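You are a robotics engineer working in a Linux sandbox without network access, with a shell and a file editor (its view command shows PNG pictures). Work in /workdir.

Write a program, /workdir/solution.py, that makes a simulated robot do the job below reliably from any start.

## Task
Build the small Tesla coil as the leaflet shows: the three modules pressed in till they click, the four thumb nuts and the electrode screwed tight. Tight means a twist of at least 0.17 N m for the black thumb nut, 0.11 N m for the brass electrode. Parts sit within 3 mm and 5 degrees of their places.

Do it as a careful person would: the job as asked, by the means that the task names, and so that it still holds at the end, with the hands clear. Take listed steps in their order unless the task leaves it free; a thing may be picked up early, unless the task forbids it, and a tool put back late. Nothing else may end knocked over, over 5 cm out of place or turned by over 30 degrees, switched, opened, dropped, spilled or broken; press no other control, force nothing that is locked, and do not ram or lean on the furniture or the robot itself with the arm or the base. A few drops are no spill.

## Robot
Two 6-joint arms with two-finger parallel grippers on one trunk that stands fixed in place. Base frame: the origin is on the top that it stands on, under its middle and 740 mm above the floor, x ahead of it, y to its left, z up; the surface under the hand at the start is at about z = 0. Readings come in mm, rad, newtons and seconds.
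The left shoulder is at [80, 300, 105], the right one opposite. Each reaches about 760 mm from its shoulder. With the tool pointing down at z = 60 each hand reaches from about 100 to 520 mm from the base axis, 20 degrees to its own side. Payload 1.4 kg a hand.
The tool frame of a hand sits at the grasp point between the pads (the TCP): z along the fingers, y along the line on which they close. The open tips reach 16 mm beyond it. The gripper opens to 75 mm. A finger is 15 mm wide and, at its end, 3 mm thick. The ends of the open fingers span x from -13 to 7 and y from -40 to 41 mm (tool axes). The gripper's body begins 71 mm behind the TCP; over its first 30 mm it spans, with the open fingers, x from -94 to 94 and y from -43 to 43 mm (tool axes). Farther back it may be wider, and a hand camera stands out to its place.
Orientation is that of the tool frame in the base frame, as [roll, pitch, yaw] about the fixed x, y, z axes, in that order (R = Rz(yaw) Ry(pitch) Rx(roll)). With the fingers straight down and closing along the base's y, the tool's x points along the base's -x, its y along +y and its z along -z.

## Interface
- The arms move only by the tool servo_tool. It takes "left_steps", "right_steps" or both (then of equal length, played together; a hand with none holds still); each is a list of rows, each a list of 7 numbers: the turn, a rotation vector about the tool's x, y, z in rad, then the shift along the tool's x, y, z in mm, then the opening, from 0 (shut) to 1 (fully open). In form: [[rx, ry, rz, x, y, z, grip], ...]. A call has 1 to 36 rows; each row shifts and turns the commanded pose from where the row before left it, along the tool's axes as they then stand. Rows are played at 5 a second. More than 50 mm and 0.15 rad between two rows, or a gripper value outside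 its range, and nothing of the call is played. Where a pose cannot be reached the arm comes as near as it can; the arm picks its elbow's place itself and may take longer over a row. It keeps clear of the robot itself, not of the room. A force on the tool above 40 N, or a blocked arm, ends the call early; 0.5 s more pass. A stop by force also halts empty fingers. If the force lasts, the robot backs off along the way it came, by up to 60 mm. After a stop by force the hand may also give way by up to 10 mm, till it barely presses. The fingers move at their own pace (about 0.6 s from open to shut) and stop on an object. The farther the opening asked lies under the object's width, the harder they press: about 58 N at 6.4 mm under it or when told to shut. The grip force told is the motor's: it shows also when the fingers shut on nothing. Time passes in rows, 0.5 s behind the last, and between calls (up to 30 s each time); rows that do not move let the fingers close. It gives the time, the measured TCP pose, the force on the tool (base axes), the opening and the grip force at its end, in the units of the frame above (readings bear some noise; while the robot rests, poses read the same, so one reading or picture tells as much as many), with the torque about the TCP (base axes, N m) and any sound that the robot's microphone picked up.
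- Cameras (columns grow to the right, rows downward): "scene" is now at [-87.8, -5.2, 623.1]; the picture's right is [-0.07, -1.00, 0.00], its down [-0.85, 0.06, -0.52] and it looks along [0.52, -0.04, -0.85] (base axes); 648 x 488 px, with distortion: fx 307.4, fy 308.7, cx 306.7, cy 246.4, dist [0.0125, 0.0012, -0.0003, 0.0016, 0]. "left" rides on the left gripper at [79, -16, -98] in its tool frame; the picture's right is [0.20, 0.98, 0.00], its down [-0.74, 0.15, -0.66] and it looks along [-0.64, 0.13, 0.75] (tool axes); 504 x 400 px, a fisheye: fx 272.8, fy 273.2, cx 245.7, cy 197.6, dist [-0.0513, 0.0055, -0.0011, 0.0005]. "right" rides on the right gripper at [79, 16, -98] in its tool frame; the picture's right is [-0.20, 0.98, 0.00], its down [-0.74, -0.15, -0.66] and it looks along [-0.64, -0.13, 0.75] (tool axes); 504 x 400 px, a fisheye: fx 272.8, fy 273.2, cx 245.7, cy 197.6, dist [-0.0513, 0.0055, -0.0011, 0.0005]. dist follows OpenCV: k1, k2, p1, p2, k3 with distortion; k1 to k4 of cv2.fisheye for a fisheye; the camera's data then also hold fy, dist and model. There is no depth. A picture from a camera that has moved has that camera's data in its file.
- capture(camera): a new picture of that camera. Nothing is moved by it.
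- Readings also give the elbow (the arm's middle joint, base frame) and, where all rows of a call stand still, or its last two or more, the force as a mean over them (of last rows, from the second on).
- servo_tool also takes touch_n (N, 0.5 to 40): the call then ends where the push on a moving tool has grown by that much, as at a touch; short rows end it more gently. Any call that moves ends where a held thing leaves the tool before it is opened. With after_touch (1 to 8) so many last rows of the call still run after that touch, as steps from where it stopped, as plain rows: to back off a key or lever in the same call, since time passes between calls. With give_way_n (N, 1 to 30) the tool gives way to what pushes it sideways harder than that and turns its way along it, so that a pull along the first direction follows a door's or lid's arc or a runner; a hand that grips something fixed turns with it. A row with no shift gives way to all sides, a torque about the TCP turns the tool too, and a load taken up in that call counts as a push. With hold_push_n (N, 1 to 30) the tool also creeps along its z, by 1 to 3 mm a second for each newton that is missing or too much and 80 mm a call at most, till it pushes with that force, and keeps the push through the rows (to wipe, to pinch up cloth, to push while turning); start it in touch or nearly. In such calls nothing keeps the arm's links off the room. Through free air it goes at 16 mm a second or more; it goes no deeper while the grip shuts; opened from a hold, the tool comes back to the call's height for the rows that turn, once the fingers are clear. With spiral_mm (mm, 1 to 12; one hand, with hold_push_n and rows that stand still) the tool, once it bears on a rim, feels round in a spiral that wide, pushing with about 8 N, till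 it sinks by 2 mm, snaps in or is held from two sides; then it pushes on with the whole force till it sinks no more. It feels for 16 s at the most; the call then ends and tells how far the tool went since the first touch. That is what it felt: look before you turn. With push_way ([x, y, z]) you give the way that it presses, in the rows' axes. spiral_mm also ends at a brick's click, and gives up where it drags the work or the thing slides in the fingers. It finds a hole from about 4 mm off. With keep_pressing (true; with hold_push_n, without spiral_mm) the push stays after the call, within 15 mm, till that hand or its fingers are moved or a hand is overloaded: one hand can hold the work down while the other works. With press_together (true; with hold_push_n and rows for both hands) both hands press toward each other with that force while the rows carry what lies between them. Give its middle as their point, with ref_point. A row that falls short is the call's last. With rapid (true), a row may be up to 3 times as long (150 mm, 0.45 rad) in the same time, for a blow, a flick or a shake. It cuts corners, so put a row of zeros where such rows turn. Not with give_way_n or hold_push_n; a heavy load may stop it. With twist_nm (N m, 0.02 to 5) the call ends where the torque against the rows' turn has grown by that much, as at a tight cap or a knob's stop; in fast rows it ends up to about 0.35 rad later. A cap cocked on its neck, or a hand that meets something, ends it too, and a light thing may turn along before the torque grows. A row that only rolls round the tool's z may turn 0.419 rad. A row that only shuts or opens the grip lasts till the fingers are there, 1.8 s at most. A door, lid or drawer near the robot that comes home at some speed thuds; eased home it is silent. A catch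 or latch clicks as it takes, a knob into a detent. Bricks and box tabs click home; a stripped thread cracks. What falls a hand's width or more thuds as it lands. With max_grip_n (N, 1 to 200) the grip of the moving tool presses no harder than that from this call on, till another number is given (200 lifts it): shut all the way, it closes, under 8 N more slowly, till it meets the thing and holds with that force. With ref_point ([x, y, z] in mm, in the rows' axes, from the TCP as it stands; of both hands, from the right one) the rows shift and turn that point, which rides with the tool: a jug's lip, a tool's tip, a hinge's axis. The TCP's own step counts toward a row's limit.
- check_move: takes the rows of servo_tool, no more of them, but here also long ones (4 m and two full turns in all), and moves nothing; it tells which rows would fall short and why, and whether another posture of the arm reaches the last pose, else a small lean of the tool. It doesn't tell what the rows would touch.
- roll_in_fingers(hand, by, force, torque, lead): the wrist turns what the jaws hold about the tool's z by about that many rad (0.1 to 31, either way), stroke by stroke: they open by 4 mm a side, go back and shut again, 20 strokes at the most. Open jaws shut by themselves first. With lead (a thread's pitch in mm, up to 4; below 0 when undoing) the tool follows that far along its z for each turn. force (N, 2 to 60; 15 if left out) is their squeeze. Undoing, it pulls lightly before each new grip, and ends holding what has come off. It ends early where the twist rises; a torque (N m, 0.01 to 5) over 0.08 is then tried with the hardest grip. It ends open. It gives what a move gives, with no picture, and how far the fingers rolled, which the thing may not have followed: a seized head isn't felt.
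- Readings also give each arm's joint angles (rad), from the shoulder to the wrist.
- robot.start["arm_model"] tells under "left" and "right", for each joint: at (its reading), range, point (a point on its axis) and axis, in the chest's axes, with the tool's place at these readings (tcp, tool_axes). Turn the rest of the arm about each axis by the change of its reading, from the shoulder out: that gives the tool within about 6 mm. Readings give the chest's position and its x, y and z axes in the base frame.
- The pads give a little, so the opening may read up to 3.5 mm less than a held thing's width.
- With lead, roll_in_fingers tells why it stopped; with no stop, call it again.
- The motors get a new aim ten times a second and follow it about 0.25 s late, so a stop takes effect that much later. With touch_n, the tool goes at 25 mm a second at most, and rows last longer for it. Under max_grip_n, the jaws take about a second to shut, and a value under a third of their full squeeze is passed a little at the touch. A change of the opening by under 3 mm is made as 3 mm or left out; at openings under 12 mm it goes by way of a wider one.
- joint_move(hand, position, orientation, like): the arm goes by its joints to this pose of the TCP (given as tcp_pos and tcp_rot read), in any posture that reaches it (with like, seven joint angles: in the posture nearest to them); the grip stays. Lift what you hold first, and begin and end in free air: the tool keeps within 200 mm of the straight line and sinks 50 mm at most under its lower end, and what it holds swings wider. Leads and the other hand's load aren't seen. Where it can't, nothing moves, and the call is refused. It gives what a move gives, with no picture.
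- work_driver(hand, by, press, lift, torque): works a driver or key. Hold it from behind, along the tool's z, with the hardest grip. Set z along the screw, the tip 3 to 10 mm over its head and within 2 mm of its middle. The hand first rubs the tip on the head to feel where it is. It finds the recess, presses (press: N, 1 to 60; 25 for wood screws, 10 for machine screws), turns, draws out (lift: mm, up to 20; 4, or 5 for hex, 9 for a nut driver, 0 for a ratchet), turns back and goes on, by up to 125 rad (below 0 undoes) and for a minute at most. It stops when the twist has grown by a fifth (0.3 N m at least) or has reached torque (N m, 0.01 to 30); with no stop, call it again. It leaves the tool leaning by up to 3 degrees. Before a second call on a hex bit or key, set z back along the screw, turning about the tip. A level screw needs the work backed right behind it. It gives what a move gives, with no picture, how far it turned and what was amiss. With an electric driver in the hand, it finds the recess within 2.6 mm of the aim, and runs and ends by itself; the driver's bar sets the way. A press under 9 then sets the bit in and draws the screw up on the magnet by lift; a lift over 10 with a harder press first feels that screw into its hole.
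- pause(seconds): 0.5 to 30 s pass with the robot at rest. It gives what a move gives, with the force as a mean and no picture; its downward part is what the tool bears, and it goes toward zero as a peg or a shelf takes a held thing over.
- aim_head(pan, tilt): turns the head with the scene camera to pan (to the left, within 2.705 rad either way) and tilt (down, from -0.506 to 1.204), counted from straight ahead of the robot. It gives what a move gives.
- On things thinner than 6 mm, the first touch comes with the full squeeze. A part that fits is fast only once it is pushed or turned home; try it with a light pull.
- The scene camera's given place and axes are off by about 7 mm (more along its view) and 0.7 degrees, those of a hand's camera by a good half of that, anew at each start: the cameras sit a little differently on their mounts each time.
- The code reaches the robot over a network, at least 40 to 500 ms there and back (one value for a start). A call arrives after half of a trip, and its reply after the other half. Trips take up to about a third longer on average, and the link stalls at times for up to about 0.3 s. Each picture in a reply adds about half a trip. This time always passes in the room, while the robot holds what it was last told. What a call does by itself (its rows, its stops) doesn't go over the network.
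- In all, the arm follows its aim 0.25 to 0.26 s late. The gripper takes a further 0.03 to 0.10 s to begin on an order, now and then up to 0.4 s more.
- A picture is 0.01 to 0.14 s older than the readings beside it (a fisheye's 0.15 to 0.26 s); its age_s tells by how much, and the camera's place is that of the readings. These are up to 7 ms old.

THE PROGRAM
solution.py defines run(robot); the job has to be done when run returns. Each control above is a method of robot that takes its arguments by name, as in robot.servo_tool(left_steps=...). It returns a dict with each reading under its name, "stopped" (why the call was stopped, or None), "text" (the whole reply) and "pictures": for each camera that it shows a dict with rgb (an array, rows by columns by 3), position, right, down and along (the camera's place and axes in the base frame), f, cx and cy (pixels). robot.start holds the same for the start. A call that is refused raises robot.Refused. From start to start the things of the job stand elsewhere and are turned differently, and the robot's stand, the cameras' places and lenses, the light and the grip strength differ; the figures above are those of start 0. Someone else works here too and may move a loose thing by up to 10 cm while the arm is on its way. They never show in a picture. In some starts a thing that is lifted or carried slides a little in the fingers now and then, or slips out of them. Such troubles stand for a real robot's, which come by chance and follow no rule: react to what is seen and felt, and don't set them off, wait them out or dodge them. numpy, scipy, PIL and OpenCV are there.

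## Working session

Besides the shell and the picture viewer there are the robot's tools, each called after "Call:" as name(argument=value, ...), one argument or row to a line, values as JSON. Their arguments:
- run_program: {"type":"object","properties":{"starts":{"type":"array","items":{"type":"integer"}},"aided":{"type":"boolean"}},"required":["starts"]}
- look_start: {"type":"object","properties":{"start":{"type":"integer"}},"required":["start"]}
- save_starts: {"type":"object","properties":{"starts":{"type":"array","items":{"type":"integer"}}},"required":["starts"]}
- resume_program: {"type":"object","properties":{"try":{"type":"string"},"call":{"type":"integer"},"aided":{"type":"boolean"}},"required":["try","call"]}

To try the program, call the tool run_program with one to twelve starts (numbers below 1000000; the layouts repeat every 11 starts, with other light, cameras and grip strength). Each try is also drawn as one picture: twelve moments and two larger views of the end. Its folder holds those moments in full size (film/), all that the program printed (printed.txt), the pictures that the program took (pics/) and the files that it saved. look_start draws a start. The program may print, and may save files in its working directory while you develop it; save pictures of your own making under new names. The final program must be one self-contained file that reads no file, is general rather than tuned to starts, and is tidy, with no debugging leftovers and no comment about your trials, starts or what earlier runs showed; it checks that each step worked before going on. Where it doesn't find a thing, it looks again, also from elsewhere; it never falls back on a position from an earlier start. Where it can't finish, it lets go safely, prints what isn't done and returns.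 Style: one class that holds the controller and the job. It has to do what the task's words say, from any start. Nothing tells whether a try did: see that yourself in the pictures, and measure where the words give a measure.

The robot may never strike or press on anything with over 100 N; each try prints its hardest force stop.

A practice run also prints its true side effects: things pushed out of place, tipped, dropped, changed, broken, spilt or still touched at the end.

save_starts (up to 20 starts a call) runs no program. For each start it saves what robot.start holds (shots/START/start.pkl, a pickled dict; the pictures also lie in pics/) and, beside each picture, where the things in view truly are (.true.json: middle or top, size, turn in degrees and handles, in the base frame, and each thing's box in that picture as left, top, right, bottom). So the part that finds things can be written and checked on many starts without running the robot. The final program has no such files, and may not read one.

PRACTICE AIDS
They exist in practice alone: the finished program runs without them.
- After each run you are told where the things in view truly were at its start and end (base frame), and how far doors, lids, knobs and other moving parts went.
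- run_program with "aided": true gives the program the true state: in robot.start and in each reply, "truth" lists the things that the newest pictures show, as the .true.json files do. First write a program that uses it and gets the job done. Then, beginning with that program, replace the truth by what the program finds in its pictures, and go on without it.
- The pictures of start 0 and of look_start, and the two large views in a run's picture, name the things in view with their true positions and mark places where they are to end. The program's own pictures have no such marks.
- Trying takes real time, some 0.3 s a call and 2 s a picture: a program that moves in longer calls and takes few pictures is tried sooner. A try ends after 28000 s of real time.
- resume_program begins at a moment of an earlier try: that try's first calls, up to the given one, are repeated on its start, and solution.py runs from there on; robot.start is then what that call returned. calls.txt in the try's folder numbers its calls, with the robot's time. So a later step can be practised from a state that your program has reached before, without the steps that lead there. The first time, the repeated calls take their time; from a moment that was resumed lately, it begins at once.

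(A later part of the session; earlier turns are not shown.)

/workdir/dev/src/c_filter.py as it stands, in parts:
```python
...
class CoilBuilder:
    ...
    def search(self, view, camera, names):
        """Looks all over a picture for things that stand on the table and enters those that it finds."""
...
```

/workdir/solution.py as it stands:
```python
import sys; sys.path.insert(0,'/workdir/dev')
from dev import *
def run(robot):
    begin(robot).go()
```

```bash
cd /workdir; for s in 22 12 17 20; do echo == $s; python3 - <<E
import re
L=open('runs/030_start$s/log.txt').read().splitlines()
for i,l in enumerate(L):
    if '===== screw' in l:
        prev=[x for x in L[max(0,i-14):i] if 'twist_nm' in x][-3:]
        print(l[:70])
        for x in prev:
            m=re.search(r"(#\d+).*'twist_nm': ([\d.]+).* d (\[.*?\]\[.*?\]).* F (\[.*?\]) M (\[.*?\]) w ([\d.]+) g ([\d.]+)(.*)",x)
            print('    ',*m.groups()[:-1],m.group(8)[:110])
E
done
```

```text
== 22
#251 t622 ===== screw 8 nut 2 [0.5 0.1 0.4] real 22.9min 
     #243 0.201 [-2.2 6.7 -1.9][7.0 6.7 136.4] [2 -3 -0] [0.05 0.00 0.05] 23.7 33.2  
     #246 0.201 [-5.7 6.5 -2.0][-7.9 -8.6 -171.7] [3 -2 2] [-0.04 0.10 -0.10] 23.3 31.0  {'stopped': 'stopped in row 13 (left hand): the torque grew by the amount asked; the commanded pose is now th
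     #249 0.34 [0.7 -0.4 -0.2][-0.7 -0.6 -8.9] [0 0 0] [0.02 0.06 -0.03] 23.3 58.2  {'stopped': 'stopped in row 11 (left hand): the torque grew by the amount asked; the commanded pose is now th
#303 t743 ===== screw 9 nut 3 [0.1 0.1 0.0] real 27.3min 
     #295 0.201 [-6.2 4.2 -6.0][5.7 7.0 121.9] [2 -1 0] [-0.27 -0.08 0.12] 23.7 32.7  
     #298 0.201 [-0.5 -0.9 -0.4][0.3 -1.5 -26.2] [3 -1 2] [-0.04 -0.07 -0.20] 23.3 32.4  {'stopped': 'stopped in row 4 (left hand): the torque grew by the amount asked; the commanded pose is now the
     #301 0.34 [0.4 -0.2 -0.1][0.1 -0.2 -0.1] [2 -0 0] [0.14 0.27 -0.02] 23.3 58.6  {'stopped': 'stopped in row 4 (left hand): the torque grew by the amount asked; the commanded pose is now the
#361 t906 ===== screw 10 nut 1 [0.0 -0.2 0.4] real 33.0min 
     #353 0.201 [-5.2 6.7 -6.2][8.0 3.7 121.1] [-1 0 4] [-0.25 -0.08 0.07] 23.7 33.0  
     #356 0.201 [-2.2 -1.4 0.8][-2.2 -1.9 -36.3] [3 -4 3] [0.18 0.07 -0.15] 23.3 32.4  {'stopped': 'stopped in row 4 (left hand): the torque grew by the amount asked; the commanded pose is now the
     #359 0.34 [1.1 -1.0 -0.1][-1.1 -1.3 -18.9] [-1 1 -0] [-0.03 0.03 0.02] 22.9 57.8  {'stopped': 'stopped in row 18 (left hand): the torque grew by the amount asked; the commanded pose is now th
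#412 t1033 ===== screw 11 nut 4 [-0.3 -0.0 0.5] real 37.7min 
     #405 0.201 [-8.3 8.4 -6.3][7.6 4.8 114.0] [-1 -2 7] [-0.08 0.03 0.05] 23.3 32.6  
     #407 0.201 [-8.2 7.5 -7.1][9.2 5.9 145.1] [-0 2 0] [0.21 0.10 -0.10] 23.3 31.3  {'stopped': 'stopped in row 15 (left hand): the torque grew by the amount asked; the commanded pose is now th
     #410 0.34 [-0.8 -0.1 0.0][-0.8 -0.4 -12.4] [2 -1 3] [-0.01 -0.04 -0.02] 23.3 58.2  {'stopped': 'stopped in row 13 (left hand): the torque grew by the amount asked; the commanded pose is now th
#571 t1351 ===== screw 16 electrode [0.1 -0.1 1.0] real 54.5min 
     #562 0.183 [2.0 5.9 3.7][-5.0 -4.2 -88.6] [-4 2 -6] [0.05 -0.15 0.11] 16.6 33.1  
     #565 0.183 [0.9 3.3 1.5][-1.5 -1.3 -32.3] [-0 2 -4] [-0.01 -0.07 -0.04] 16.6 33.5  {'stopped': 'stopped in row 4 (left hand): the torque grew by the amount asked; the commanded pose is now the
     #568 0.22 [0.2 0.0 0.3][0.2 0.0 -0.7] [-2 2 0] [-0.11 -0.03 0.00] 16.6 57.8  {'stopped': 'stopped in row 4 (left hand): the torque grew by the amount asked; the commanded pose is now the
== 12
#248 t566 ===== screw 8 nut 1 [0.0 0.4 -0.0] real 22.3min 
     #240 0.201 [1.7 -3.8 3.9][-3.4 -7.9 121.1] [4 1 -0] [-0.11 -0.06 0.13] 23.9 30.5  
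     #243 0.201 [1.2 -0.9 -1.3][0.1 1.2 -26.1] [3 2 2] [-0.12 0.01 -0.15] 23.6 29.2  {'stopped': 'stopped in row 4 (right hand): the torque grew by the amount asked; the commanded pose is now th
     #246 0.34 [-0.2 0.4 -0.7][0.2 1.5 -17.5] [0 -1 -0] [0.09 -0.44 0.00] 23.2 51.9  {'stopped': 'stopped in row 17 (right hand): the torque grew by the amount asked; the commanded pose is now t
#304 t698 ===== screw 9 nut 2 [-0.2 -0.0 1.0] real 27.2min 
     #296 0.201 [1.1 -1.5 3.6][0.4 -9.3 121.1] [1 2 0] [0.00 -0.18 0.10] 23.6 31.2  
     #299 0.201 [1.1 0.7 0.0][0.7 2.2 -31.0] [2 3 3] [-0.10 0.10 -0.15] 23.6 30.8  {'stopped': 'stopped in row 4 (right hand): the torque grew by the amount asked; the commanded pose is now th
     #302 0.34 [-0.3 0.3 -0.3][0.2 0.1 -1.8] [1 0 0] [-0.31 0.11 -0.06] 23.4 52.9  {'stopped': 'stopped in row 5 (right hand): the torque grew by the amount asked; the commanded pose is now th
#458 t947 ===== screw 10 nut 3 [0.3 0.2 0.5] real 36.3min 
     #451 0.201 [1.0 -3.4 2.6][0.9 1.3 -44.4] [2 1 -2] [0.13 0.07 0.08] 23.6 30.8  
     #453 0.201 [1.5 -2.0 1.6][0.8 0.9 -30.6] [-2 -0 0] [-0.06 0.04 -0.11] 23.9 30.8  {'stopped': 'stopped in row 4 (right hand): the torque grew by the amount asked; the commanded pose is now th
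     #456 0.34 [2.0 -2.6 1.4][0.3 0.2 -24.2] [-2 1 -0] [0.00 -0.07 -0.04] 23.2 51.7  {'stopped': 'stopped in row 21 (right hand): the torque grew by the amount asked; the commanded pose is now t
#510 t1075 ===== screw 11 nut 4 [0.1 -0.0 0.6] real 40.8min 
     #502 0.201 [4.7 -0.3 3.2][3.6 -7.5 120.5] [2 2 0] [0.00 -0.07 0.03] 23.4 31.0  
     #505 0.201 [-0.2 -0.8 -1.3][-1.7 2.1 -38.1] [1 3 4] [-0.07 0.19 -0.17] 23.4 30.8  {'stopped': 'stopped in row 5 (right hand): the torque grew by the amount asked; the commanded pose is now th
     #508 0.34 [-1.5 0.5 -0.5][-0.7 1.2 -15.0] [-2 0 -0] [0.34 -0.19 -0.05] 23.2 51.6  {'stopped': 'stopped in row 14 (right hand): the torque grew by the amount asked; the commanded pose is now t
#668 t1337 ===== screw 16 electrode [-0.2 -0.1 1.3] real 55.5min 
     #659 0.183 [-8.9 10.5 -5.9][-0.7 6.8 -89.6] [-1 -2 0] [0.13 -0.01 0.03] 16.7 30.6  
     #662 0.183 [-5.4 3.9 0.0][-0.7 3.2 -40.5] [0 1 1] [0.00 0.02 -0.04] 16.5 29.7  {'stopped': 'stopped in row 5 (right hand): the torque grew by the amount asked; the commanded pose is now th
     #665 0.22 [-2.3 0.2 0.0][0.1 0.1 -1.7] [-1 -0 0] [0.06 0.02 -0.02] 16.5 52.1  {'stopped': 'stopped in row 4 (right hand): the torque grew by the amount asked; the commanded pose is now th
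== 17
#260 t652 ===== screw 8 nut 2 [0.0 0.0 0.2] real 24.3min 
     #252 0.201 [1.1 1.5 0.7][2.7 4.3 -140.4] [4 -1 2] [0.09 0.11 0.07] 23.4 31.0  
     #255 0.201 [0.8 0.2 0.0][0.8 1.5 -63.8] [-1 0 0] [-0.08 -0.03 -0.10] 23.4 30.4  {'stopped': 'stopped in row 6 (right hand): the torque grew by the amount asked; the commanded pose is now th
     #258 0.34 [-1.0 0.4 0.4][-0.4 0.2 -7.8] [-0 -1 0] [0.02 -0.13 -0.02] 23.2 55.8  {'stopped': 'stopped in row 10 (right hand): the torque grew by the amount asked; the commanded pose is now t
#339 t825 ===== screw 9 nut 4 [-0.0 0.1 1.0] real 30.0min 
     #331 0.201 [4.2 0.9 1.0][-0.0 4.4 -118.4] [2 0 1] [0.10 -0.08 0.08] 23.8 32.5  
     #334 0.201 [1.2 0.2 -0.4][0.3 1.7 -38.6] [2 3 2] [-0.09 -0.10 -0.10] 23.7 32.0  {'stopped': 'stopped in row 4 (right hand): the torque grew by the amount asked; the commanded pose is now th
     #337 0.34 [0.4 0.5 -1.0][-0.1 0.4 -11.6] [-1 1 1] [-0.06 -0.09 -0.03] 23.7 56.3  {'stopped': 'stopped in row 13 (right hand): the torque grew by the amount asked; the commanded pose is now t
#401 t976 ===== screw 10 nut 1 [0.1 -0.2 0.0] real 35.6min 
     #394 0.201 [9.8 -21.7 4.3][-2.5 -4.8 159.3] [-2 -10 13] [0.02 0.09 0.08] 23.4 31.5  
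     #396 0.201 [10.5 -1.2 0.0][-0.5 1.1 -54.9] [4 1 1] [0.00 0.12 -0.17] 23.7 32.8  {'stopped': 'stopped in row 6 (right hand): the torque grew by the amount asked; the commanded pose is now th
     #399 0.34 [1.7 -0.1 0.2][-0.4 0.4 -4.9] [-1 1 0] [0.02 -0.10 0.06] 23.7 55.9  {'stopped': 'stopped in row 7 (right hand): the torque grew by the amount asked; the commanded pose is now th
#456 t1131 ===== screw 11 nut 3 [0.2 -0.1 0.4] real 40.8min 
     #448 0.201 [4.9 -1.8 1.5][1.9 -5.5 121.0] [1 1 -1] [0.07 -0.27 0.04] 23.6 31.9  
     #451 0.201 [0.3 0.6 -1.1][-0.1 2.6 -39.6] [0 2 3] [0.05 -0.19 -0.23] 23.4 31.7  {'stopped': 'stopped in row 5 (right hand): the torque grew by the amount asked; the commanded pose is now th
     #454 0.34 [-1.6 0.0 -0.3][0.2 1.3 -18.1] [1 1 1] [-0.14 -0.06 -0.04] 23.1 55.5  {'stopped': 'stopped in row 17 (right hand): the torque grew by the amount asked; the commanded pose is now t
#614 t1464 ===== screw 16 electrode [-0.0 0.1 0.1] real 58.8min 
     #606 0.183 [-5.2 5.6 -1.5][-0.2 3.4 -81.0] [2 -2 0] [0.18 0.04 0.08] 17.1 31.3  
     #608 0.183 [-0.7 3.4 -0.4][0.7 1.6 -46.6] [1 1 3] [0.00 0.08 -0.11] 16.5 30.3  {'stopped': 'stopped in row 5 (right hand): the torque grew by the amount asked; the commanded pose is now th
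     #611 0.22 [0.5 -0.6 0.2][-0.2 0.1 -1.4] [-2 0 0] [0.10 -0.08 -0.08] 16.6 56.1  {'stopped': 'stopped in row 4 (right hand): the torque grew by the amount asked; the commanded pose is now th
== 20
#276 t609 ===== screw 8 nut 1 [0.2 0.4 1.0] real 23.5min 
     #267 0.201 [-1.6 9.5 -1.0][2.6 8.6 136.2] [-3 6 0] [-0.31 -0.06 0.06] 23.8 34.0  
     #271 0.201 [-6.6 5.1 -1.7][-2.6 -10.8 -169.0] [-1 1 0] [-0.03 -0.01 -0.11] 23.4 32.3  {'stopped': 'stopped in row 13 (left hand): the torque grew by the amount asked; the commanded pose is now th
     #274 0.34 [0.0 0.1 0.8][-0.5 -0.3 -1.3] [0 0 0] [0.09 0.11 -0.02] 23.8 58.1  {'stopped': 'stopped in row 5 (left hand): the torque grew by the amount asked; the commanded pose is now the
#330 t727 ===== screw 9 nut 2 [-0.3 -0.1 0.5] real 28.0min 
     #321 0.201 [-5.7 4.9 -4.7][-0.3 7.5 121.5] [3 -3 -0] [-0.14 -0.09 0.08] 23.4 33.7  
     #325 0.201 [-0.7 -1.6 -1.0][0.4 -1.6 -28.1] [5 -1 4] [0.17 0.17 -0.19] 23.4 33.2  {'stopped': 'stopped in row 4 (left hand): the torque grew by the amount asked; the commanded pose is now the
     #328 0.34 [0.4 1.0 -0.2][0.1 0.3 -1.7] [-1 -1 -0] [-0.14 -0.41 0.04] 23.1 59.1  {'stopped': 'stopped in row 5 (left hand): the torque grew by the amount asked; the commanded pose is now the
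#388 t862 ===== screw 10 nut 3 [-0.1 0.1 0.7] real 32.6min 
     #378 0.201 [-2.4 -2.6 -0.8][5.1 6.3 120.7] [2 1 1] [-0.11 -0.20 0.13] 23.4 32.8  
     #382 0.201 [1.0 1.9 1.6][-1.1 -2.0 -35.1] [0 4 3] [-0.11 0.11 -0.14] 23.1 33.7  {'stopped': 'stopped in row 4 (right hand): the torque grew by the amount asked; the commanded pose is now th
     #386 0.34 [-0.5 0.9 1.6][-0.8 0.2 -13.3] [2 3 1] [-0.30 0.10 -0.10] 23.1 59.3  {'stopped': 'stopped in row 14 (right hand): the torque grew by the amount asked; the commanded pose is now t
#443 t984 ===== screw 11 nut 4 [-0.2 0.0 0.9] real 37.3min 
     #434 0.201 [-11.4 6.6 -5.4][3.2 8.6 121.2] [-1 -2 8] [-0.11 0.13 0.07] 23.4 32.4  
     #438 0.201 [-2.1 -2.4 -1.0][-0.9 -2.8 -38.8] [2 -1 3] [-0.15 -0.01 -0.14] 23.4 33.0  {'stopped': 'stopped in row 5 (left hand): the torque grew by the amount asked; the commanded pose is now the
     #441 0.34 [-0.3 0.2 -0.3][0.3 -0.0 -1.6] [2 -1 1] [0.10 -0.02 -0.05] 23.8 59.0  {'stopped': 'stopped in row 5 (left hand): the torque grew by the amount asked; the commanded pose is now the
#623 t1298 ===== screw 16 electrode [0.3 0.0 0.5] real 52.8min 
     #615 0.183 [5.2 11.5 1.4][-2.6 -7.8 -95.8] [-0 0 2] [0.07 0.07 0.10] 16.5 34.4  
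     #617 0.183 [0.6 4.9 2.1][-0.9 -3.1 -38.7] [-1 2 -4] [-0.03 -0.06 -0.13] 16.8 33.0  {'stopped': 'stopped in row 4 (left hand): the torque grew by the amount asked; the commanded pose is now the
     #620 0.22 [-1.3 0.4 0.2][-0.2 -0.5 -0.8] [0 2 -1] [-0.02 -0.01 -0.03] 16.5 58.9  {'stopped': 'stopped in row 4 (left hand): the torque grew by the amount asked; the commanded pose is now the
```

```bash
cd /workdir; awk '/^#4[6-9] |^#[5-7][0-9] |^#8[0-4] /' runs/030_start20/log.txt | cut -c1-330
```

```text
#46 t96 servo l 2  d [-1.1 1.4 37.0][0.1 0.1 0.1] miss [-1.2 1.6 -2.0] F [0 -1 -2] M [-0.03 -0.07 0.05] w 21.1 g 58.9 
#47 t100 servo l 12  d [-159.7 -133.5 16.3][-0.1 1.6 1.6] miss [0.4 -2.3 3.1] F [-1 -0 1] M [0.05 -0.01 -0.03] w 21.1 g 58.6 
#48 t100 LOOK left base tank : bas m0.62 f0.91 n654 s0.8 [-0.2 -0.1 0.2][-0.1 -0.0 0.3] | tan m0.56 f0.89 n54 s0.7 [-0.5 0.2 -0.2][-0.1 -0.1 0.0] | tan~W m0.60 f0.89 n38 s0.3 [0.1 -0.6 -0.8][-1.0 -0.2 -0.1] | dec m0.69 f0.95 n140 s1.9 [0.7 -0.4 0.7][-0.1 0.0 0.3] | sec m0.73 f0.92 n79 s1.4 [0.1 0.8 0.0] | dri m0.70 f0.81 n48 s0.
#49 t102 servo l 2  d [1.1 2.2 -15.6][0.1 0.3 0.6] miss [0.9 -0.0 0.5] F [2 -2 1] M [0.01 0.03 -0.05] w 21.1 g 58.3 
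#50 t102 LOOK left base tank : bas m0.65 f0.92 n709 s2.0 [-0.1 -0.7 0.5][-0.0 -0.0 0.1] | tan m0.62 f0.88 n46 s0.6 [-0.0 -0.1 -0.2][0.2 0.1 0.1] | dec m0.68 f0.98 n122 s1.8 [0.2 -0.3 0.6][-0.1 -0.0 0.1] | sec m0.74 f0.91 n64 s1.0 [0.2 0.2 0.1][-0.0 0.0 0.0] | dri m0.71 f0.81 n39 s0.2 [-0.0 -0.0 0.0]
#51 t103 servo l 1  d [-1.4 0.1 -6.1][-0.1 0.1 -0.0] miss [-0.4 0.4 -1.5] F [2 -3 0] M [0.05 0.01 0.01] w 21.1 g 59.6 
#52 t103 LOOK left base tank : bas m0.66 f0.92 n727 s3.4 [-1.0 -0.0 -0.4][-0.0 0.0 -0.1] | tan m0.65 f0.88 n45 s0.5 [0.0 0.0 -0.1][0.5 0.1 0.1] | dec m0.66 f0.97 n115 s3.0 [-1.1 -0.2 0.3][-0.0 0.0 -0.1] | dri m0.69 f0.80 n41 s0.3 [-0.0 -0.0 0.0][0.0 -0.0 0.0] | sec m0.73 f0.89 n61 s0.8 [-0.2 -0.2 -0.1]
#53 t104 servo l 1  d [-0.1 0.6 1.2][-0.7 -0.4 0.0] miss [0.6 0.6 -0.1] F [3 -4 0] M [0.05 0.01 0.01] w 21.1 g 59.0 
#54 t106 servo l 8 {'hold_push_n': 3} d [-1.2 1.6 -6.9][0.2 0.3 -0.0] miss [-1.2 1.6 -6.9] F [-1 3 3] M [0.01 -0.12 0.03] w 21.1 g 59.6 
#55 t108 servo l 6 {'hold_push_n': 3} d [-0.4 -0.3 -0.2][0.0 0.0 0.0] miss [-0.4 -0.3 -0.2] F [0 0 6] M [0.00 -0.01 -0.05] w 21.1 g 59.1 
#56 t125 servo l 3 {'hold_push_n': 28, 'spiral_mm': 3} d [1.5 1.2 -0.7][-0.6 0.4 -0.0] miss [1.5 1.2 -0.7] F [-4 2 6] M [-0.02 -0.06 0.06] w 21.1 g 58.8 {' since the first touch': [0.3, 0.3, -0.3]}
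#57 t126 servo l 3 {'touch_n': 0.5} d [-0.3 0.0 0.9][-0.1 0.1 -0.0] miss [-0.3 -0.0 3.9] F [-1 1 2] M [0.02 -0.02 -0.02] w 21.1 g 58.9 {'stopped': 'stopped in row 2 (left hand): the force on the tool changed by as much as was asked; the commanded pose now li'}
#57 t126 LOWER tank [-0.5 0.8 12.9] -> [-2.9 0.4 5.9] tilt [-0.6 -0.2 0.2] False
#58 t126 servo l 1  d [-0.6 -3.3 18.0][0.3 -0.4 -0.2] miss [-0.5 -0.2 -1.0] F [-0 1 -2] M [-0.06 -0.03 0.00] w 21.1 g 58.7 
#59 t126 LOOK left base tank : bas m0.63 f0.92 n686 s2.5 [-0.7 -0.0 1.3][0.1 0.1 -0.2] | tan m0.60 f0.88 n47 s0.6 [0.0 -0.1 -0.2][0.6 0.2 0.2] | tan~W m0.60 f0.88 n41 s0.9 [-0.1 0.5 -0.7][5.5 1.6 -0.0] | dec m0.66 f0.93 n136 s2.3 [-1.4 -0.4 0.3][-0.0 0.0 -0.1] | sec m0.73 f0.92 n71 s0.4 [0.1 -0.1 0.1] | dri m0.70 f0.79 n41 s0.5 
#60 t126 LOOK left base tank : bas m0.65 f0.92 n668 s1.9 [0.3 0.0 -0.3][0.0 -0.0 0.0] | tan m0.53 f0.88 n49 s0.5 [0.0 0.0 -0.1][0.6 0.2 0.1] | tan~W m0.59 f0.87 n51 s0.9 [-0.2 1.0 0.0][4.9 1.5 0.2] | dec m0.66 f0.95 n136 s0.4 [0.1 0.0 0.0][-0.0 -0.0 0.0] | sec m0.73 f0.92 n71 s0.3 [0.0 0.1 -0.0] | dri m0.70 f0.80 n50 s0.2 [0.0 0
#61 t129 servo l 1  d [0.8 1.1 -10.5][-0.3 -0.2 -0.3] miss [1.0 0.2 -0.9] F [2 -3 1] M [0.02 0.05 0.02] w 21.1 g 58.7 
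#62 t129 servo l 1  d [-1.1 0.2 0.7][-0.8 -0.4 -0.2] miss [-0.2 0.4 -0.2] F [2 -4 0] M [0.09 -0.04 -0.02] w 21.1 g 59.1 
#63 t129 LOOK left base tank : bas m0.65 f0.92 n714 s3.5 [0.2 -1.3 0.4][-0.1 -0.0 0.1] | tan m0.55 f0.88 n42 s0.5 [-0.0 0.2 0.0][0.2 0.1 -0.0] | tan~W m0.59 f0.87 n42 s0.7 [-0.4 1.6 0.7][3.4 0.9 -0.1] | dec m0.68 f0.95 n119 s2.0 [0.3 -0.2 0.7][-0.1 -0.0 0.0] | dri m0.70 f0.80 n41 s0.3 [-0.0 0.0 -0.0] | sec m0.74 f0.94 n66 s1.4 [
#64 t131 servo l 1  d [0.8 -2.4 2.0][-0.4 -0.2 -0.1] miss [0.5 -0.9 1.2] F [-1 3 -1] M [0.02 -0.01 0.00] w 21.1 g 59.1 
#65 t132 servo l 1  d [-0.2 1.2 -1.1][0.0 0.3 0.1] miss [0.3 0.3 0.1] F [2 -2 0] M [0.02 -0.01 0.04] w 21.1 g 58.8 
#66 t134 servo l 8 {'hold_push_n': 3} d [-0.4 -0.2 -8.9][0.1 0.2 -0.0] miss [-0.4 -0.2 -8.9] F [-2 2 1] M [-0.02 -0.04 0.03] w 21.1 g 58.9 
#67 t135 servo l 5 {'hold_push_n': 3} d [0.0 0.0 -0.1][-0.1 -0.0 -0.0] miss [0.0 0.0 -0.1] F [-1 2 1] M [-0.06 -0.07 0.00] w 21.1 g 59.3 
#68 t152 servo l 3 {'hold_push_n': 28, 'spiral_mm': 3} d [-0.4 0.3 -0.5][-0.5 -0.5 -0.4] miss [-0.4 0.3 -0.5] F [3 -3 11] M [-0.13 -0.03 -0.01] w 21.1 g 59.8 {' since the first touch': [0.1, 0.4, -0.2]}
#69 t153 servo l 3 {'touch_n': 0.5} d [0.7 0.6 0.5][0.0 0.1 0.2] miss [0.7 0.6 3.5] F [-2 4 -1] M [0.02 -0.01 0.01] w 21.1 g 58.5 {'stopped': 'stopped in row 2 (left hand): the force on the tool changed by as much as was asked; the commanded pose now li'}
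#70 t156 servo l 10 {'hold_push_n': 30} d [-2.6 2.0 -7.8][0.5 0.2 -0.1] miss [-2.6 2.0 -7.8] F [-0 2 28] M [-0.50 0.01 -0.04] w 21.1 g 58.9 
#71 t157 servo l 5 {'hold_push_n': 1} d [2.1 -2.2 7.3][-0.3 -0.0 0.2] miss [2.1 -2.2 7.3] F [-2 6 2] M [-0.10 -0.02 -0.04] w 21.1 g 59.9 
#71 t157 LOWER tank [-0.2 0.3 13.1] -> [-0.6 -0.4 3.8] tilt [-0.1 -0.3 -0.2] False
#72 t158 servo l 2  d [0.8 -0.3 17.4][0.3 0.1 0.0] miss [0.3 0.4 -3.8] F [-2 3 -2] M [-0.02 -0.05 -0.01] w 21.1 g 59.0 
#73 t158 LOOK left base tank : bas m0.63 f0.93 n704 s1.7 [0.5 0.8 0.8][0.1 0.1 0.1] | tan m0.49 f0.87 n52 s0.4 [-0.0 0.1 0.1][0.5 0.2 0.0] | tan~W m0.52 f0.87 n49 s0.8 [-0.2 0.9 0.1][4.9 1.3 -0.0] | dec m0.68 f0.92 n134 s1.5 [1.0 0.1 0.2][-0.0 -0.0 0.2] | sec m0.75 f0.89 n73 s1.1 [0.1 0.5 0.0] | dri m0.69 f0.80 n39 s0.5 [-0.1 0.
#74 t158 LOOK left base tank : bas m0.64 f0.92 n695 s4.0 [-0.2 0.3 -0.6][-0.0 -0.0 0.1] | tan m0.49 f0.87 n50 s0.4 [-0.0 0.1 -0.0][0.6 0.2 0.0] | tan~W m0.51 f0.87 n46 s0.6 [-0.1 0.4 -0.3][3.5 1.1 0.0] | dec m0.67 f0.94 n136 s2.1 [-0.3 0.4 -0.4][0.0 0.0 -0.0] | sec m0.73 f0.90 n74 s1.6 [-0.2 0.4 -0.3] | dri m0.70 f0.80 n38 s1.0 
#75 t160 servo l 1  d [0.2 1.8 -8.0][-0.4 -0.1 0.3] miss [-0.0 0.6 -0.1] F [2 -5 -0] M [0.04 -0.01 -0.01] w 21.1 g 59.1 
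#76 t160 LOOK left base tank : bas m0.65 f0.93 n719 s4.0 [0.3 -0.1 -1.2][-0.1 -0.0 0.1] | tan m0.46 f0.87 n47 s0.4 [-0.0 0.2 0.1][0.2 0.1 -0.0] | tan~W m0.49 f0.87 n49 s0.4 [-0.3 1.0 0.4][1.7 0.5 -0.2] | dec m0.68 f0.93 n124 s0.9 [0.3 0.0 0.1][-0.0 -0.0 0.1] | dri m0.68 f0.80 n40 s0.6 [-0.0 0.1 -0.1] | sec m0.74 f0.90 n70 s1.0 [
#77 t162 servo l 1  d [-0.4 -1.2 -1.0][-0.8 -0.5 0.3] miss [-0.9 -0.6 0.0] F [2 -4 0] M [0.04 -0.01 -0.05] w 21.1 g 58.9 
#78 t163 servo l 1  d [0.3 1.2 0.4][-0.2 -0.1 0.1] miss [-0.6 0.6 0.4] F [2 -5 0] M [0.06 -0.02 0.03] w 21.1 g 58.9 
#79 t165 servo l 8 {'hold_push_n': 3} d [0.0 -0.3 -7.8][-0.1 0.1 0.1] miss [0.0 -0.3 -7.8] F [-2 3 -1] M [0.06 0.03 -0.04] w 21.1 g 59.1 
#80 t166 servo l 5 {'hold_push_n': 3} d [0.1 -0.4 -1.0][0.0 0.0 0.0] miss [0.1 -0.4 -1.0] F [-1 -0 3] M [-0.04 -0.01 0.00] w 21.1 g 59.3 
#81 t183 servo l 3 {'hold_push_n': 28, 'spiral_mm': 3} d [-1.6 -0.7 -3.5][5.7 1.2 -0.3] miss [-1.6 -0.7 -3.5] F [2 -5 7] M [0.27 0.12 0.00] w 21.1 g 58.8 {'stopped': 'stopped in row 3 (left hand): it sank and bears again, or is held from two sides; the commanded pose is now th', ' since the first touch': [-0.3, -0.9, -2.6], 'hea
#81 t183 LOWER tank [-0.6 -0.3 13.5] -> [-2.8 -1.8 2.2] tilt [0.3 5.5 -0.0] True
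#82 t184 servo l 3  d [0.6 -0.1 33.7][0.1 0.0 -0.0] miss [0.5 -0.1 -5.3] F [-1 1 -1] M [-0.01 0.00 0.00] w 36.0 g 0.0 
#83 t184 LOOK left tank : lef m0.61 f0.00 n142 s0.3 [-0.0 -0.0 0.0][-0.0 -0.0 0.0] | tan m0.60 f0.97 n58 s1.5 [-0.8 -0.5 1.3][0.0 -0.0 -0.1] | bas m0.67 f0.92 n664 s3.1 [-0.5 0.3 1.9][0.1 0.1 -0.2] | dec m0.71 f0.94 n122 s0.7 [0.1 0.0 0.3][-0.0 -0.0 0.0] | sec m0.71 f0.89 n53 s0.6 [0.0 0.2 -0.0] | dri m0.71 f0.81 n48 s0.3 [0.0 -
#83 t184 ===== fill 1 tank [-0.0 0.0 -0.0] real 6.6min 
#84 t184 LOOK scene : 
#84 t184 PLAN bridge ('left', '1.3', 'lean', 10, 'w', 30, '[-40 -13 122 61 10 36]', '[-54 6 100 62 7 16]') 0.3s
```

```bash
cd /workdir; for s in 22 12 17 20; do grep -o "'heard': '[^']*'" runs/030_start$s/log.txt | sort | uniq -c; done; echo; awk '/^#(4[6-9]|50|6[89]|7[0-2]|51[89]|52[0-4]) /' runs/030_start17/log.txt | grep -v LOOK| cut -c1-300; echo; awk '/^#(54[5-9]|55[0-1]|52[2-7]) /' runs/030_start20/log.txt | grep -v LOOK | cut -c1-300; echo;  awk '/^#(5[4-9]|6[0-9]) /' runs/030_start22/log.txt | cut -c1-260
```

```text
      3 'heard': 'snap'
      3 'heard': 'snap'
      3 'heard': 'snap'
      3 'heard': 'snap'

#46 t115 servo r 1  d [-1.1 -1.1 -1.1][-0.1 0.1 -0.0] miss [-0.2 -0.7 -0.4] F [2 1 0] M [-0.02 0.04 -0.02] w 39.0 g 55.3 
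#48 t119 servo r 8 {'hold_push_n': 3} d [-0.3 0.4 -4.7][0.2 -0.0 0.0] miss [-0.3 0.4 -4.7] F [0 0 4] M [-0.01 0.05 0.00] w 39.0 g 55.8 
#49 t121 servo r 6 {'hold_push_n': 3} d [0.0 -0.1 -0.9][-0.1 0.1 -0.0] miss [0.0 -0.1 -0.9] F [-1 -1 4] M [-0.09 0.06 0.01] w 39.0 g 55.8 
#50 t125 servo r 3 {'hold_push_n': 28, 'spiral_mm': 3} d [-2.1 0.1 -6.6][0.9 -4.5 0.2] miss [-2.1 0.1 -6.6] F [-3 -0 9] M [-0.03 0.01 0.05] w 39.0 g 55.4 {'stopped': 'stopped in row 3 (right hand): it sank and bears again, or is held from two sides; the commanded pose is now t', ' since the first to
#50 t125 LOWER tank [0.4 -0.3 13.0] -> [-0.5 -0.0 0.6] tilt [4.4 1.1 0.3] True
#68 t156 servo r 1  d [-0.2 -1.4 -1.7][-0.1 0.1 -0.4] miss [-0.6 -0.5 -1.3] F [-1 0 1] M [-0.03 0.04 0.00] w 45.1 g 55.6 
#69 t157 servo r 1  d [0.3 0.5 0.2][0.2 -0.4 -0.3] miss [-0.3 -0.0 -1.1] F [2 0 -1] M [-0.01 -0.02 0.04] w 45.1 g 56.3 
#70 t159 servo r 7 {'hold_push_n': 3} d [1.0 0.0 -3.8][0.0 -0.3 -0.1] miss [1.0 0.0 -3.8] F [0 0 2] M [-0.06 0.00 0.07] w 45.1 g 55.7 
#71 t162 servo r 6 {'hold_push_n': 3} d [-0.3 -0.1 -1.2][0.0 0.0 0.0] miss [-0.3 -0.1 -1.2] F [1 -0 3] M [-0.07 0.04 0.02] w 45.1 g 55.8 
#72 t166 servo r 3 {'hold_push_n': 28, 'spiral_mm': 3} d [-2.2 1.7 -7.6][-1.2 -3.9 0.3] miss [-2.2 1.7 -7.6] F [0 -2 6] M [0.27 0.25 0.03] w 45.1 g 55.6 {'stopped': 'stopped in row 3 (right hand): it sank and bears again, or is held from two sides; the commanded pose is now t', ' since the first tou
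#72 t166 LOWER bridge [-0.1 -0.1 11.9] -> [-1.1 1.2 -0.6] tilt [4.4 -0.9 0.2] True
#518 t1250 servo r 1  d [-0.6 -0.5 -0.1][0.1 -0.1 -0.1] miss [-0.2 0.5 0.1] F [2 2 2] M [0.00 0.04 0.09] w 20.2 g 55.7 
#519 t1254 servo r 13 {'hold_push_n': 3} d [3.1 0.8 -4.7][0.4 -0.9 -0.3] miss [3.1 0.8 -4.7] F [-0 1 6] M [-0.08 0.06 0.02] w 20.2 g 55.6 
#520 t1257 servo r 11 {'hold_push_n': 3} d [1.9 1.1 0.4][0.2 -0.5 0.0] miss [1.9 1.1 0.4] F [-2 -0 1] M [-0.02 -0.01 0.03] w 20.2 g 55.7 
#521 t1276 servo r 3 {'hold_push_n': 10, 'spiral_mm': 3} d [-1.9 1.1 -27.3][0.5 -2.9 -1.0] miss [-1.9 1.1 -27.3] F [-2 -2 9] M [0.01 0.01 0.02] w 19.3 g 55.7 {' since the first touch': [0.3, 0.5, -0.4]}
#522 t1277 servo r 3 {'touch_n': 0.5} d [2.2 -0.7 3.1][0.1 -1.1 -0.2] miss [2.2 -0.7 6.1] F [-3 -2 5] M [-0.04 0.07 -0.02] w 19.3 g 55.8 {'stopped': 'stopped in row 2 (right hand): the force on the tool changed by as much as was asked; the commanded pose now l'}
#522 t1277 LOWER collar [0.0 0.4 27.1] -> [7.8 -1.1 -1.6] tilt [-1.7 -5.2 -0.0] True
#523 t1280 servo r 4  d [-0.4 0.5 39.3][-0.2 0.8 0.1] miss [-0.4 0.4 -4.9] F [-1 -0 -4] M [0.02 -0.03 -0.03] w 34.4 g 0.0 
#524 t1280 ===== fill 14 collar [0.2 0.2 0.3] real 47.0min 

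#522 t1119 servo l 1  d [0.1 1.5 -0.2][0.1 0.1 0.1] miss [-0.0 0.1 -0.3] F [1 -2 3] M [0.06 0.01 0.04] w 19.1 g 58.5 
#524 t1122 servo l 12 {'hold_push_n': 3} d [-0.7 -2.5 -19.1][-0.2 -0.0 -0.2] miss [-0.7 -2.5 -19.1] F [1 -2 2] M [0.03 -0.01 0.01] w 19.1 g 59.0 
#525 t1124 servo l 6 {'hold_push_n': 3} d [0.6 -1.8 -7.7][-0.2 -0.7 0.2] miss [0.6 -1.8 -7.7] F [3 -0 6] M [0.13 0.03 -0.05] w 19.1 g 59.0 
#525 t1124 LOWER collar [-0.3 0.4 26.5] -> [-3.7 -2.0 -0.3] tilt [-0.8 0.0 0.0] True
#526 t1126 servo l 4  d [0.1 -0.8 43.0][-0.1 0.1 -0.1] miss [0.5 -1.1 -1.5] F [-2 4 -5] M [-0.05 -0.07 -0.01] w 34.3 g 0.1 
#527 t1126 ===== fill 14 collar [-0.1 -0.0 0.1] real 42.0min 
#546 t1162 servo r 1  d [1.5 -1.9 -0.1][0.2 -0.0 -0.4] miss [0.3 -0.8 -0.2] F [1 4 2] M [-0.08 0.02 -0.01] w 27.4 g 58.7 
#547 t1163 servo r 1  d [-1.2 1.0 0.5][-0.2 -0.5 0.3] miss [-0.9 0.2 0.3] F [-0 -1 -2] M [-0.07 0.07 0.04] w 27.4 g 58.5 
#548 t1164 servo r 1  d [0.8 -0.4 0.1][0.1 0.0 -0.2] miss [-0.1 -0.2 0.4] F [-0 -0 -1] M [-0.05 -0.01 0.03] w 27.4 g 59.1 
#549 t1166 servo r 9 {'hold_push_n': 3} d [3.7 3.5 -15.7][1.4 -0.7 -0.3] miss [3.7 3.5 -15.7] F [-1 2 4] M [0.07 0.07 -0.03] w 27.4 g 59.1 
#549 t1166 LOWER toroid [-0.2 -0.1 15.5] -> [5.5 -1.6 1.3] tilt [0.1 -1.7 0.0] True
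#550 t1168 servo r 4  d [-0.5 -2.8 42.7][-0.4 0.3 0.0] miss [-0.6 -2.7 -2.4] F [-3 -2 -4] M [0.03 -0.05 -0.02] w 42.6 g 0.0 
#551 t1168 ===== fill 15 toroid [-0.0 0.0 0.1] real 43.5min 

#54 t133 LOOK left tank : lef m0.71 f0.00 n162 s0.4 [0.0 -0.0 -0.0][-0.0 0.0 -0.0] | tan m0.59 f0.98 n57 s0.3 [-0.0 0.0 0.4][-0.0 -0.0 0.0] | bas m0.69 f0.93 n744 s1.5 [-0.1 0.2 0.5][0.0 0.1 0.1] | dec m0.73 f0.94 n142 s1.1 [0.3 0.0 0.3][-0.0 0.0 0.1] | dri m0
#54 t133 ===== fill 1 tank [0.0 -0.1 0.1] real 4.4min 
#55 t133 LOOK scene : bri!NO m0.24 f0.84 n115 s1.0 [-9.2 4.0 0.0]
#55 t133 PLAN bridge ('left', '1.2', 'lean', 0, 'w', 30, '[-64 -18 128 70 4 33]', '[-54 15 90 74 4 14]') 0.3s
#56 t138 servo l 12  d [-114.9 181.0 -7.9][-0.2 0.3 -28.6] miss [1.3 0.1 5.2] F [1 -2 1] M [0.08 -0.01 0.06] w 52.2 g 0.1 
#57 t138 LOOK left bridge : lef m0.70 f0.00 n131 s0.1 [0.0 0.0 -0.0][0.0 0.0 -0.0] | bri m0.65 f0.91 n174 s1.3 [-10.8 3.4 -0.3][-0.2 0.0 1.9] | rac m0.64 f0.93 n41 s1.6 [-0.4 -2.7 -0.1][-0.1 -0.0 -0.2] | bas m0.60 f0.89 n298 s2.6 [-0.2 -0.8 2.1][-0.4 -0.2 -0.0
#58 t141 servo l 2 {'touch_n': 15} d [-11.6 4.3 -17.6][-0.5 -0.1 1.2] miss [1.0 -0.0 1.1] F [1 -1 1] M [0.01 -0.04 -0.04] w 52.2 g 0.0 
#59 t141 LOOK left bridge : lef m0.69 f0.00 n134 s0.2 [0.0 0.0 0.0][0.0 0.0 0.0] | bri m0.42 f0.85 n378 s0.8 [-0.5 -0.7 0.0][-0.0 -0.0 -0.0] | bri~W m0.42 f0.85 n378 s0.2 [-0.5 -0.8 -0.0][-0.0 -0.0 -0.1] | rac m0.70 f0.98 n43 s0.4 [-0.1 0.1 -0.0][0.0 -0.0 -0.0
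#60 t143 servo l 2 {'touch_n': 15} d [0.4 -0.3 -0.5][-0.1 -0.1 0.0] miss [2.0 0.2 25.4] F [0 0 1] M [0.02 0.01 0.04] w 52.2 g 0.0 {' as far as the arm can': "row 1 (row 1: the arm would meet the robot's body; short by 12.0 mm and 0.0 rad)"}
#60 t143 Setback: the left hand cannot reach there.
#61 t144 servo l 3  d [-0.5 -0.3 24.2][0.0 0.0 0.0] miss [-0.6 -0.3 -0.8] F [1 1 -2] M [-0.03 0.01 -0.03] w 52.2 g 0.1 
#62 t144 LOOK scene : 
#62 t144 PLAN bridge ('left', '1.4', 'lean', 0, 'w', 46, '[-45 -20 129 71 3 -40]', '[-60 4 104 72 4 99]') 0.3s
#63 t153 servo l 20  d [5.5 -5.6 -9.1][4.0 3.2 90.3] miss [-0.9 1.0 -1.6] F [2 -1 1] M [0.02 0.01 0.01] w 68.1 g 0.1 
#64 t153 LOOK left bridge : lef m0.57 f0.02 n127 s0.5 [-0.1 0.0 0.0][0.0 -0.0 -0.0] | bri m0.55 f0.86 n250 s0.3 [0.4 0.6 -0.1][-0.0 -0.1 -0.3] | bri~W m0.55 f0.86 n250 s0.2 [0.4 0.6 -0.1][-0.0 -0.1 -0.3] | bas m0.60 f0.87 n330 s0.7 [-0.5 -0.6 -0.1][0.1 -0.0 -0
#65 t155 servo l 1 {'touch_n': 15} d [1.0 0.4 -11.0][0.0 0.1 0.2] miss [0.2 0.3 1.5] F [-1 0 1] M [0.04 0.03 0.00] w 68.1 g 0.1 
#66 t155 LOOK left bridge : lef m0.65 f0.01 n128 s0.6 [-0.1 0.0 0.0][-0.0 -0.0 0.0] | bri m0.55 f0.84 n269 s0.9 [0.7 0.7 -0.1][-0.0 -0.0 0.2] | bri~W m0.55 f0.84 n268 s0.3 [0.7 0.7 -0.1][-0.0 -0.0 0.2] | bas m0.61 f0.82 n308 s3.0 [1.2 0.7 0.1][-0.0 0.1 0.2] | 
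#67 t158 servo l 2 {'touch_n': 15} d [0.1 -0.2 -26.9][0.0 0.0 -0.1] miss [-0.4 -0.5 -0.5] F [-0 -0 2] M [0.05 0.05 -0.02] w 68.1 g 0.0 
#68 t158 LOOK left bridge : lef m0.68 f0.00 n134 s0.7 [-0.0 0.1 -0.0][0.0 -0.0 0.0] | bri m0.65 f0.75 n481 s0.6 [0.0 -0.4 -0.1][-0.0 -0.0 -0.0] | bas m0.57 f0.86 n222 s0.7 [-0.2 -0.3 0.1][-0.0 -0.0 -0.1]
#69 t160 servo l 1 {'max_grip_n': 200} d [0.0 0.0 0.0][0.1 -0.1 -0.2] miss [0.0 0.0 0.0] F [2 -1 0] M [-0.03 0.00 0.00] w 45.1 g 57.5 
```

```bash
cd /workdir; for s in 22 12 17 20; do echo == $s; grep -h "stopped" runs/030_start$s/log.txt | grep -v "twist_nm\|spiral_mm\|'touch_n': 0.5" | cut -c1-260; grep -h "NO" runs/030_start$s/log.txt | python3 -c "
import sys,re,collections
c=collections.Counter()
for l in sys.stdin:
    for m in re.findall(r'(\w+)(?:~W)?!NO',l): c[m]+=1
print(dict(c))"; grep -h "STROKES\|SEARCH" runs/030_start$s/log.txt | cut -c1-150; done
```

```text
== 22
{'bri': 3, 'tor': 16, 'ins1': 1, 'bas': 9, 'nut1': 5, 'sec': 7}
#2 t4 SEARCH missing [] found 
#217 t520 STROKES nut 2 left lean 10 [128 -97]
#271 t648 STROKES nut 3 left lean 0 [150 -90]
#328 t807 STROKES nut 1 left lean 0 [120 -120]
#382 t940 STROKES nut 4 left lean 0 [128 -120]
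#518 t1236 STROKES electrode left lean 30 [285 195]
#527 t1267 STROKES electrode left lean 30 [285 195]
== 12
{'bas': 13, 'dec': 1, 'dri': 1, 'ins1': 1, 'tor': 6, 'bri': 1, 'sec': 1, 'nut1': 2, 'nut2': 2, 'nut3': 1, 'nut4': 3}
#2 t4 SEARCH missing [] found 
#214 t471 STROKES nut 1 right lean 0 [218 -22]
#269 t598 STROKES nut 2 right lean 0 [248 8]
#325 t733 STROKES nut 3 right lean 12 [90 45]
#477 t974 STROKES nut 4 right lean 0 [263 23]
#614 t1241 STROKES electrode right lean 40 [45 -45]
#623 t1260 STROKES electrode right lean 40 [45 -45]
== 17
{'tor': 8, 'bas': 26, 'dec': 1, 'sec': 3, 'rac': 1, 'pri': 1, 'ins3': 6, 'dri': 2, 'nut4': 6, 'nut2': 3, 'nut1': 5, 'nut3': 2}
#2 t4 SEARCH missing [] found 
#213 t526 STROKES nut 2 right lean 10 [210 68]
#284 t690 STROKES nut 4 right lean 0 [240 120]
#361 t861 STROKES nut 1 right lean 24 [203 0]
#421 t1017 STROKES nut 3 right lean 0 [263 23]
#562 t1351 STROKES electrode right lean 30 [38 -45]
#570 t1373 STROKES electrode right lean 30 [38 -45]
== 20
{'bri': 1, 'ins4': 1, 'tor': 7, 'bas': 22, 'sec': 3, 'ins3': 1, 'dec': 3, 'ins1': 1, 'nut3': 1, 'rac': 1, 'tan': 1}
#2 t4 SEARCH missing [] found 
#240 t515 STROKES nut 1 left lean 10 [128 -97]
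#296 t633 STROKES nut 2 left lean 0 [150 -90]
#349 t755 STROKES nut 3 right lean 0 [255 15]
#409 t898 STROKES nut 4 left lean 0 [128 -112]
#573 t1200 STROKES electrode left lean 30 [293 195]
#582 t1225 STROKES electrode left lean 30 [293 195]
```

```bash
cd /workdir; ls runs | tail -22 | tr '\n' ' '; echo; grep -H -B4 "slipped" runs/02[5-8]*/log.txt | cut -c1-330 | head -40; head -5 runs/030_start22/calls.txt | cut -c1-300; cat runs/029_start*/solution.py | head -50
```

```text
018_start1 019_start1 020_start1 021_start1 022_start1 023_start1 024_start1 025_start1 026_start1 027_start1 028_start2 028_start3 028_start4 028_start5 029_start10 029_start6 029_start8 029_start9 030_start12 030_start17 030_start20 030_start22 
runs/028_start2/log.txt-#509 t1083 LOOK right collar : rig m0.75 n163 s0.4 [-0.0 -0.0 0.0][-0.0 0.0 -0.0] | col m0.54 n143 s0.3 [0.1 -0.2 -0.1][-0.0 0.0 -0.0] | col~W m0.54 n143 s0.2 [0.1 -0.3 -0.1][-0.0 0.0 -0.0]
runs/028_start2/log.txt-#510 t1085 servo r 1 {'max_grip_n': 200} d [-1.7 -0.1 -0.2][-0.2 0.4 0.4] miss [-1.7 -0.1 -0.2] F [-2 1 8] M [0.10 0.04 -0.01] w 20.2 g 55.9 
runs/028_start2/log.txt-#511 t1086 servo r 2  d [0.8 -1.7 30.7][-0.1 -0.5 -0.4] miss [1.0 -1.4 -1.8] F [-1 2 -3] M [-0.08 -0.01 -0.02] w 20.2 g 56.4 
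runs/028_start2/log.txt-#512 t1089 servo r 27  d [131.3 51.2 108.1][-3.0 -3.7 45.4] miss [-12.9 -316.1 -98.6] F [-2 0 -3] M [0.02 -0.02 -0.05] w 0.0 g 43.5 {'stopped': 'stopped in row 10 (right hand): the held thing left the tool; the commanded pose is now the measured one', 'heard': 'thud'}
runs/028_start2/log.txt:#512 t1089 Setback: the collar slipped out of the fingers.
--
runs/028_start3/log.txt-#73 t157 servo r 1 {'touch_n': 15} d [0.5 -1.2 -0.6][-0.1 -0.0 -0.2] miss [-0.2 -0.0 -0.1] F [0 1 1] M [-0.02 0.00 -0.01] w 52.0 g 0.1 
runs/028_start3/log.txt-#74 t158 servo r 1 {'max_grip_n': 200} d [-0.3 0.0 0.0][-0.1 -0.0 0.0] miss [-0.3 0.0 0.0] F [0 -0 -0] M [-0.02 -0.01 -0.01] w 29.4 g 52.9 
runs/028_start3/log.txt-#75 t159 servo r 2  d [0.7 -2.5 37.7][-0.0 0.1 0.1] miss [0.4 -2.4 -1.3] F [-0 -0 -2] M [0.03 0.00 0.02] w 29.4 g 52.8 
runs/028_start3/log.txt-#76 t163 servo r 17  d [148.8 -15.9 144.8][16.9 -14.9 -14.6] miss [-53.5 32.3 131.4] F [1 0 0] M [-0.03 0.00 -0.02] w 0.0 g 25.8 {'stopped': 'stopped in row 8 (right hand): the held thing left the tool; the commanded pose is now the measured one'}
runs/028_start3/log.txt:#76 t163 Setback: the bridge slipped out of the fingers.
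1 3.9 s servo_tool
2 4.1 s capture
3 26.0 s servo_tool
4 26.2 s capture
5 30.5 s servo_tool
import sys; sys.path.insert(0,'/workdir/dev')
from dev import *
def run(robot):
    b=begin(robot);rng=np.random.default_rng(int(abs(robot.start['left_tcp_pos'][2])*100))
    def drop(name,seat):
        plan=b.plan(name,b.pose(name),b.seat_pose(seat),seat.entry) or b.stopover(name,seat)[1]
        b.take(plan);h=plan.hand
        way=b.find_way(h,b.angles(h),b.angles(h,b.over_seat(name,seat,plan.put,HOVER)),24) or b.find_way(h,b.angles(h),b.angles(h,b.over_seat(name,seat,plan.put,HOVER)),11)
        rows=b.rows(h,way,35.)[:36];k=max(1,int(len(rows)*rng.uniform(.25,.7)))
        rows=rows[:k+4]
        for r in rows[k:]: r[6]=min(1,(b.readings[h+'_width']+14)/75)
        b.arms[h].opening=75*rows[-1][6];b.arms[h].held=None;b.hand_over(name,None);b.things[name].lost=True;before=b.pose(name)[:3,3]
        b.command('servo_tool',**{h+'_steps':rows})
        b.free_hands();b.arms[h].opening=75.
        for h in HANDS: b.park(h)
        v=b.capture('scene');b.keep([name])
        known=[b.pose(n)[:2,3] for n in b.parts(kind_of(name))]
        T=[t for t in truth(b,kind_of(name)) if all(np.linalg.norm(k-t[0][:2])>14 for k in known)]
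        b.log('DROP',name,f(before,0),T);print('DROP',name,f(before,0),[(t[0],t[2].get('tilt')) for t in T])
        if T:
            spot=np.array(T[0][0]);V=b.viewpoints(spot,50+b.body(name).reach)
            for h,pose in V:
                b.park(HANDS[h=='left']);b.travel(h,pose);v=b.capture(h);b.study(v,h);b.keep([name]);b.log('CLOSE',name)
    def job():
        b.raise_hands();b.survey()
        for name,k in [('driver',0),('tank',1),('bridge',2),('nut 1',8),('insulator 2',3),('electrode',16),('nut 2',9),('secondary',13)][int(rng.integers(2)):]:
            seat=SEATS[k] if k<12 else SEATS[3]._replace(kind=kind_of(name),entry=90)
            b.attempt(drop,name,seat)
    b.go(job)
import sys; sys.path.insert(0,'/workdir/dev')
from dev import *
def run(robot):
    b=begin(robot);rng=np.random.default_rng(int(abs(robot.start['left_tcp_pos'][2])*100))
    def drop(name,seat):
        plan=b.plan(name,b.pose(name),b.seat_pose(seat),seat.entry) or b.stopover(name,seat)[1]
        b.take(plan);h=plan.hand
        way=b.find_way(h,b.angles(h),b.angles(h,b.over_seat(name,seat,plan.put,HOVER)),24) or b.find_way(h,b.angles(h),b.angles(h,b.over_seat(name,seat,plan.put,HOVER)),11)
        rows=b.rows(h,way,35.)[:36];k=max(1,int(len(rows)*rng.uniform(.25,.7)))
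        rows=rows[:k+4]
        for r in rows[k:]: r[6]=min(1,(b.readings[h+'_width']+14)/75)
        b.arms[h].opening=75*rows[-1][6];b.arms[h].held=None;b.hand_over(name,None);b.things[name].lost=True;before=b.pose(name)[:3,3]
        b.command('servo_tool',**{h+'_steps':rows})
        b.free_hands();b.arms[h].opening=75.
        for h in HANDS: b.park(h)
        v=b.capture('scene');b.keep([name])
        known=[b.pose(n)[:2,3] for n in b.parts(kind_of(name))]
        T=[t for t in truth(b,kind_of(name)) if all(np.linalg.norm(k-t[0][:2])>14 for k in known)]
        b.log('DROP',name,f(before,0),T);print('DROP',name,f(before,0),[(t[0],t[2].get('tilt')) for t in T])
        if T:
            spot=np.array(T[0][0]);V=b.viewpoints(spot,50+b.body(name).reach)
```

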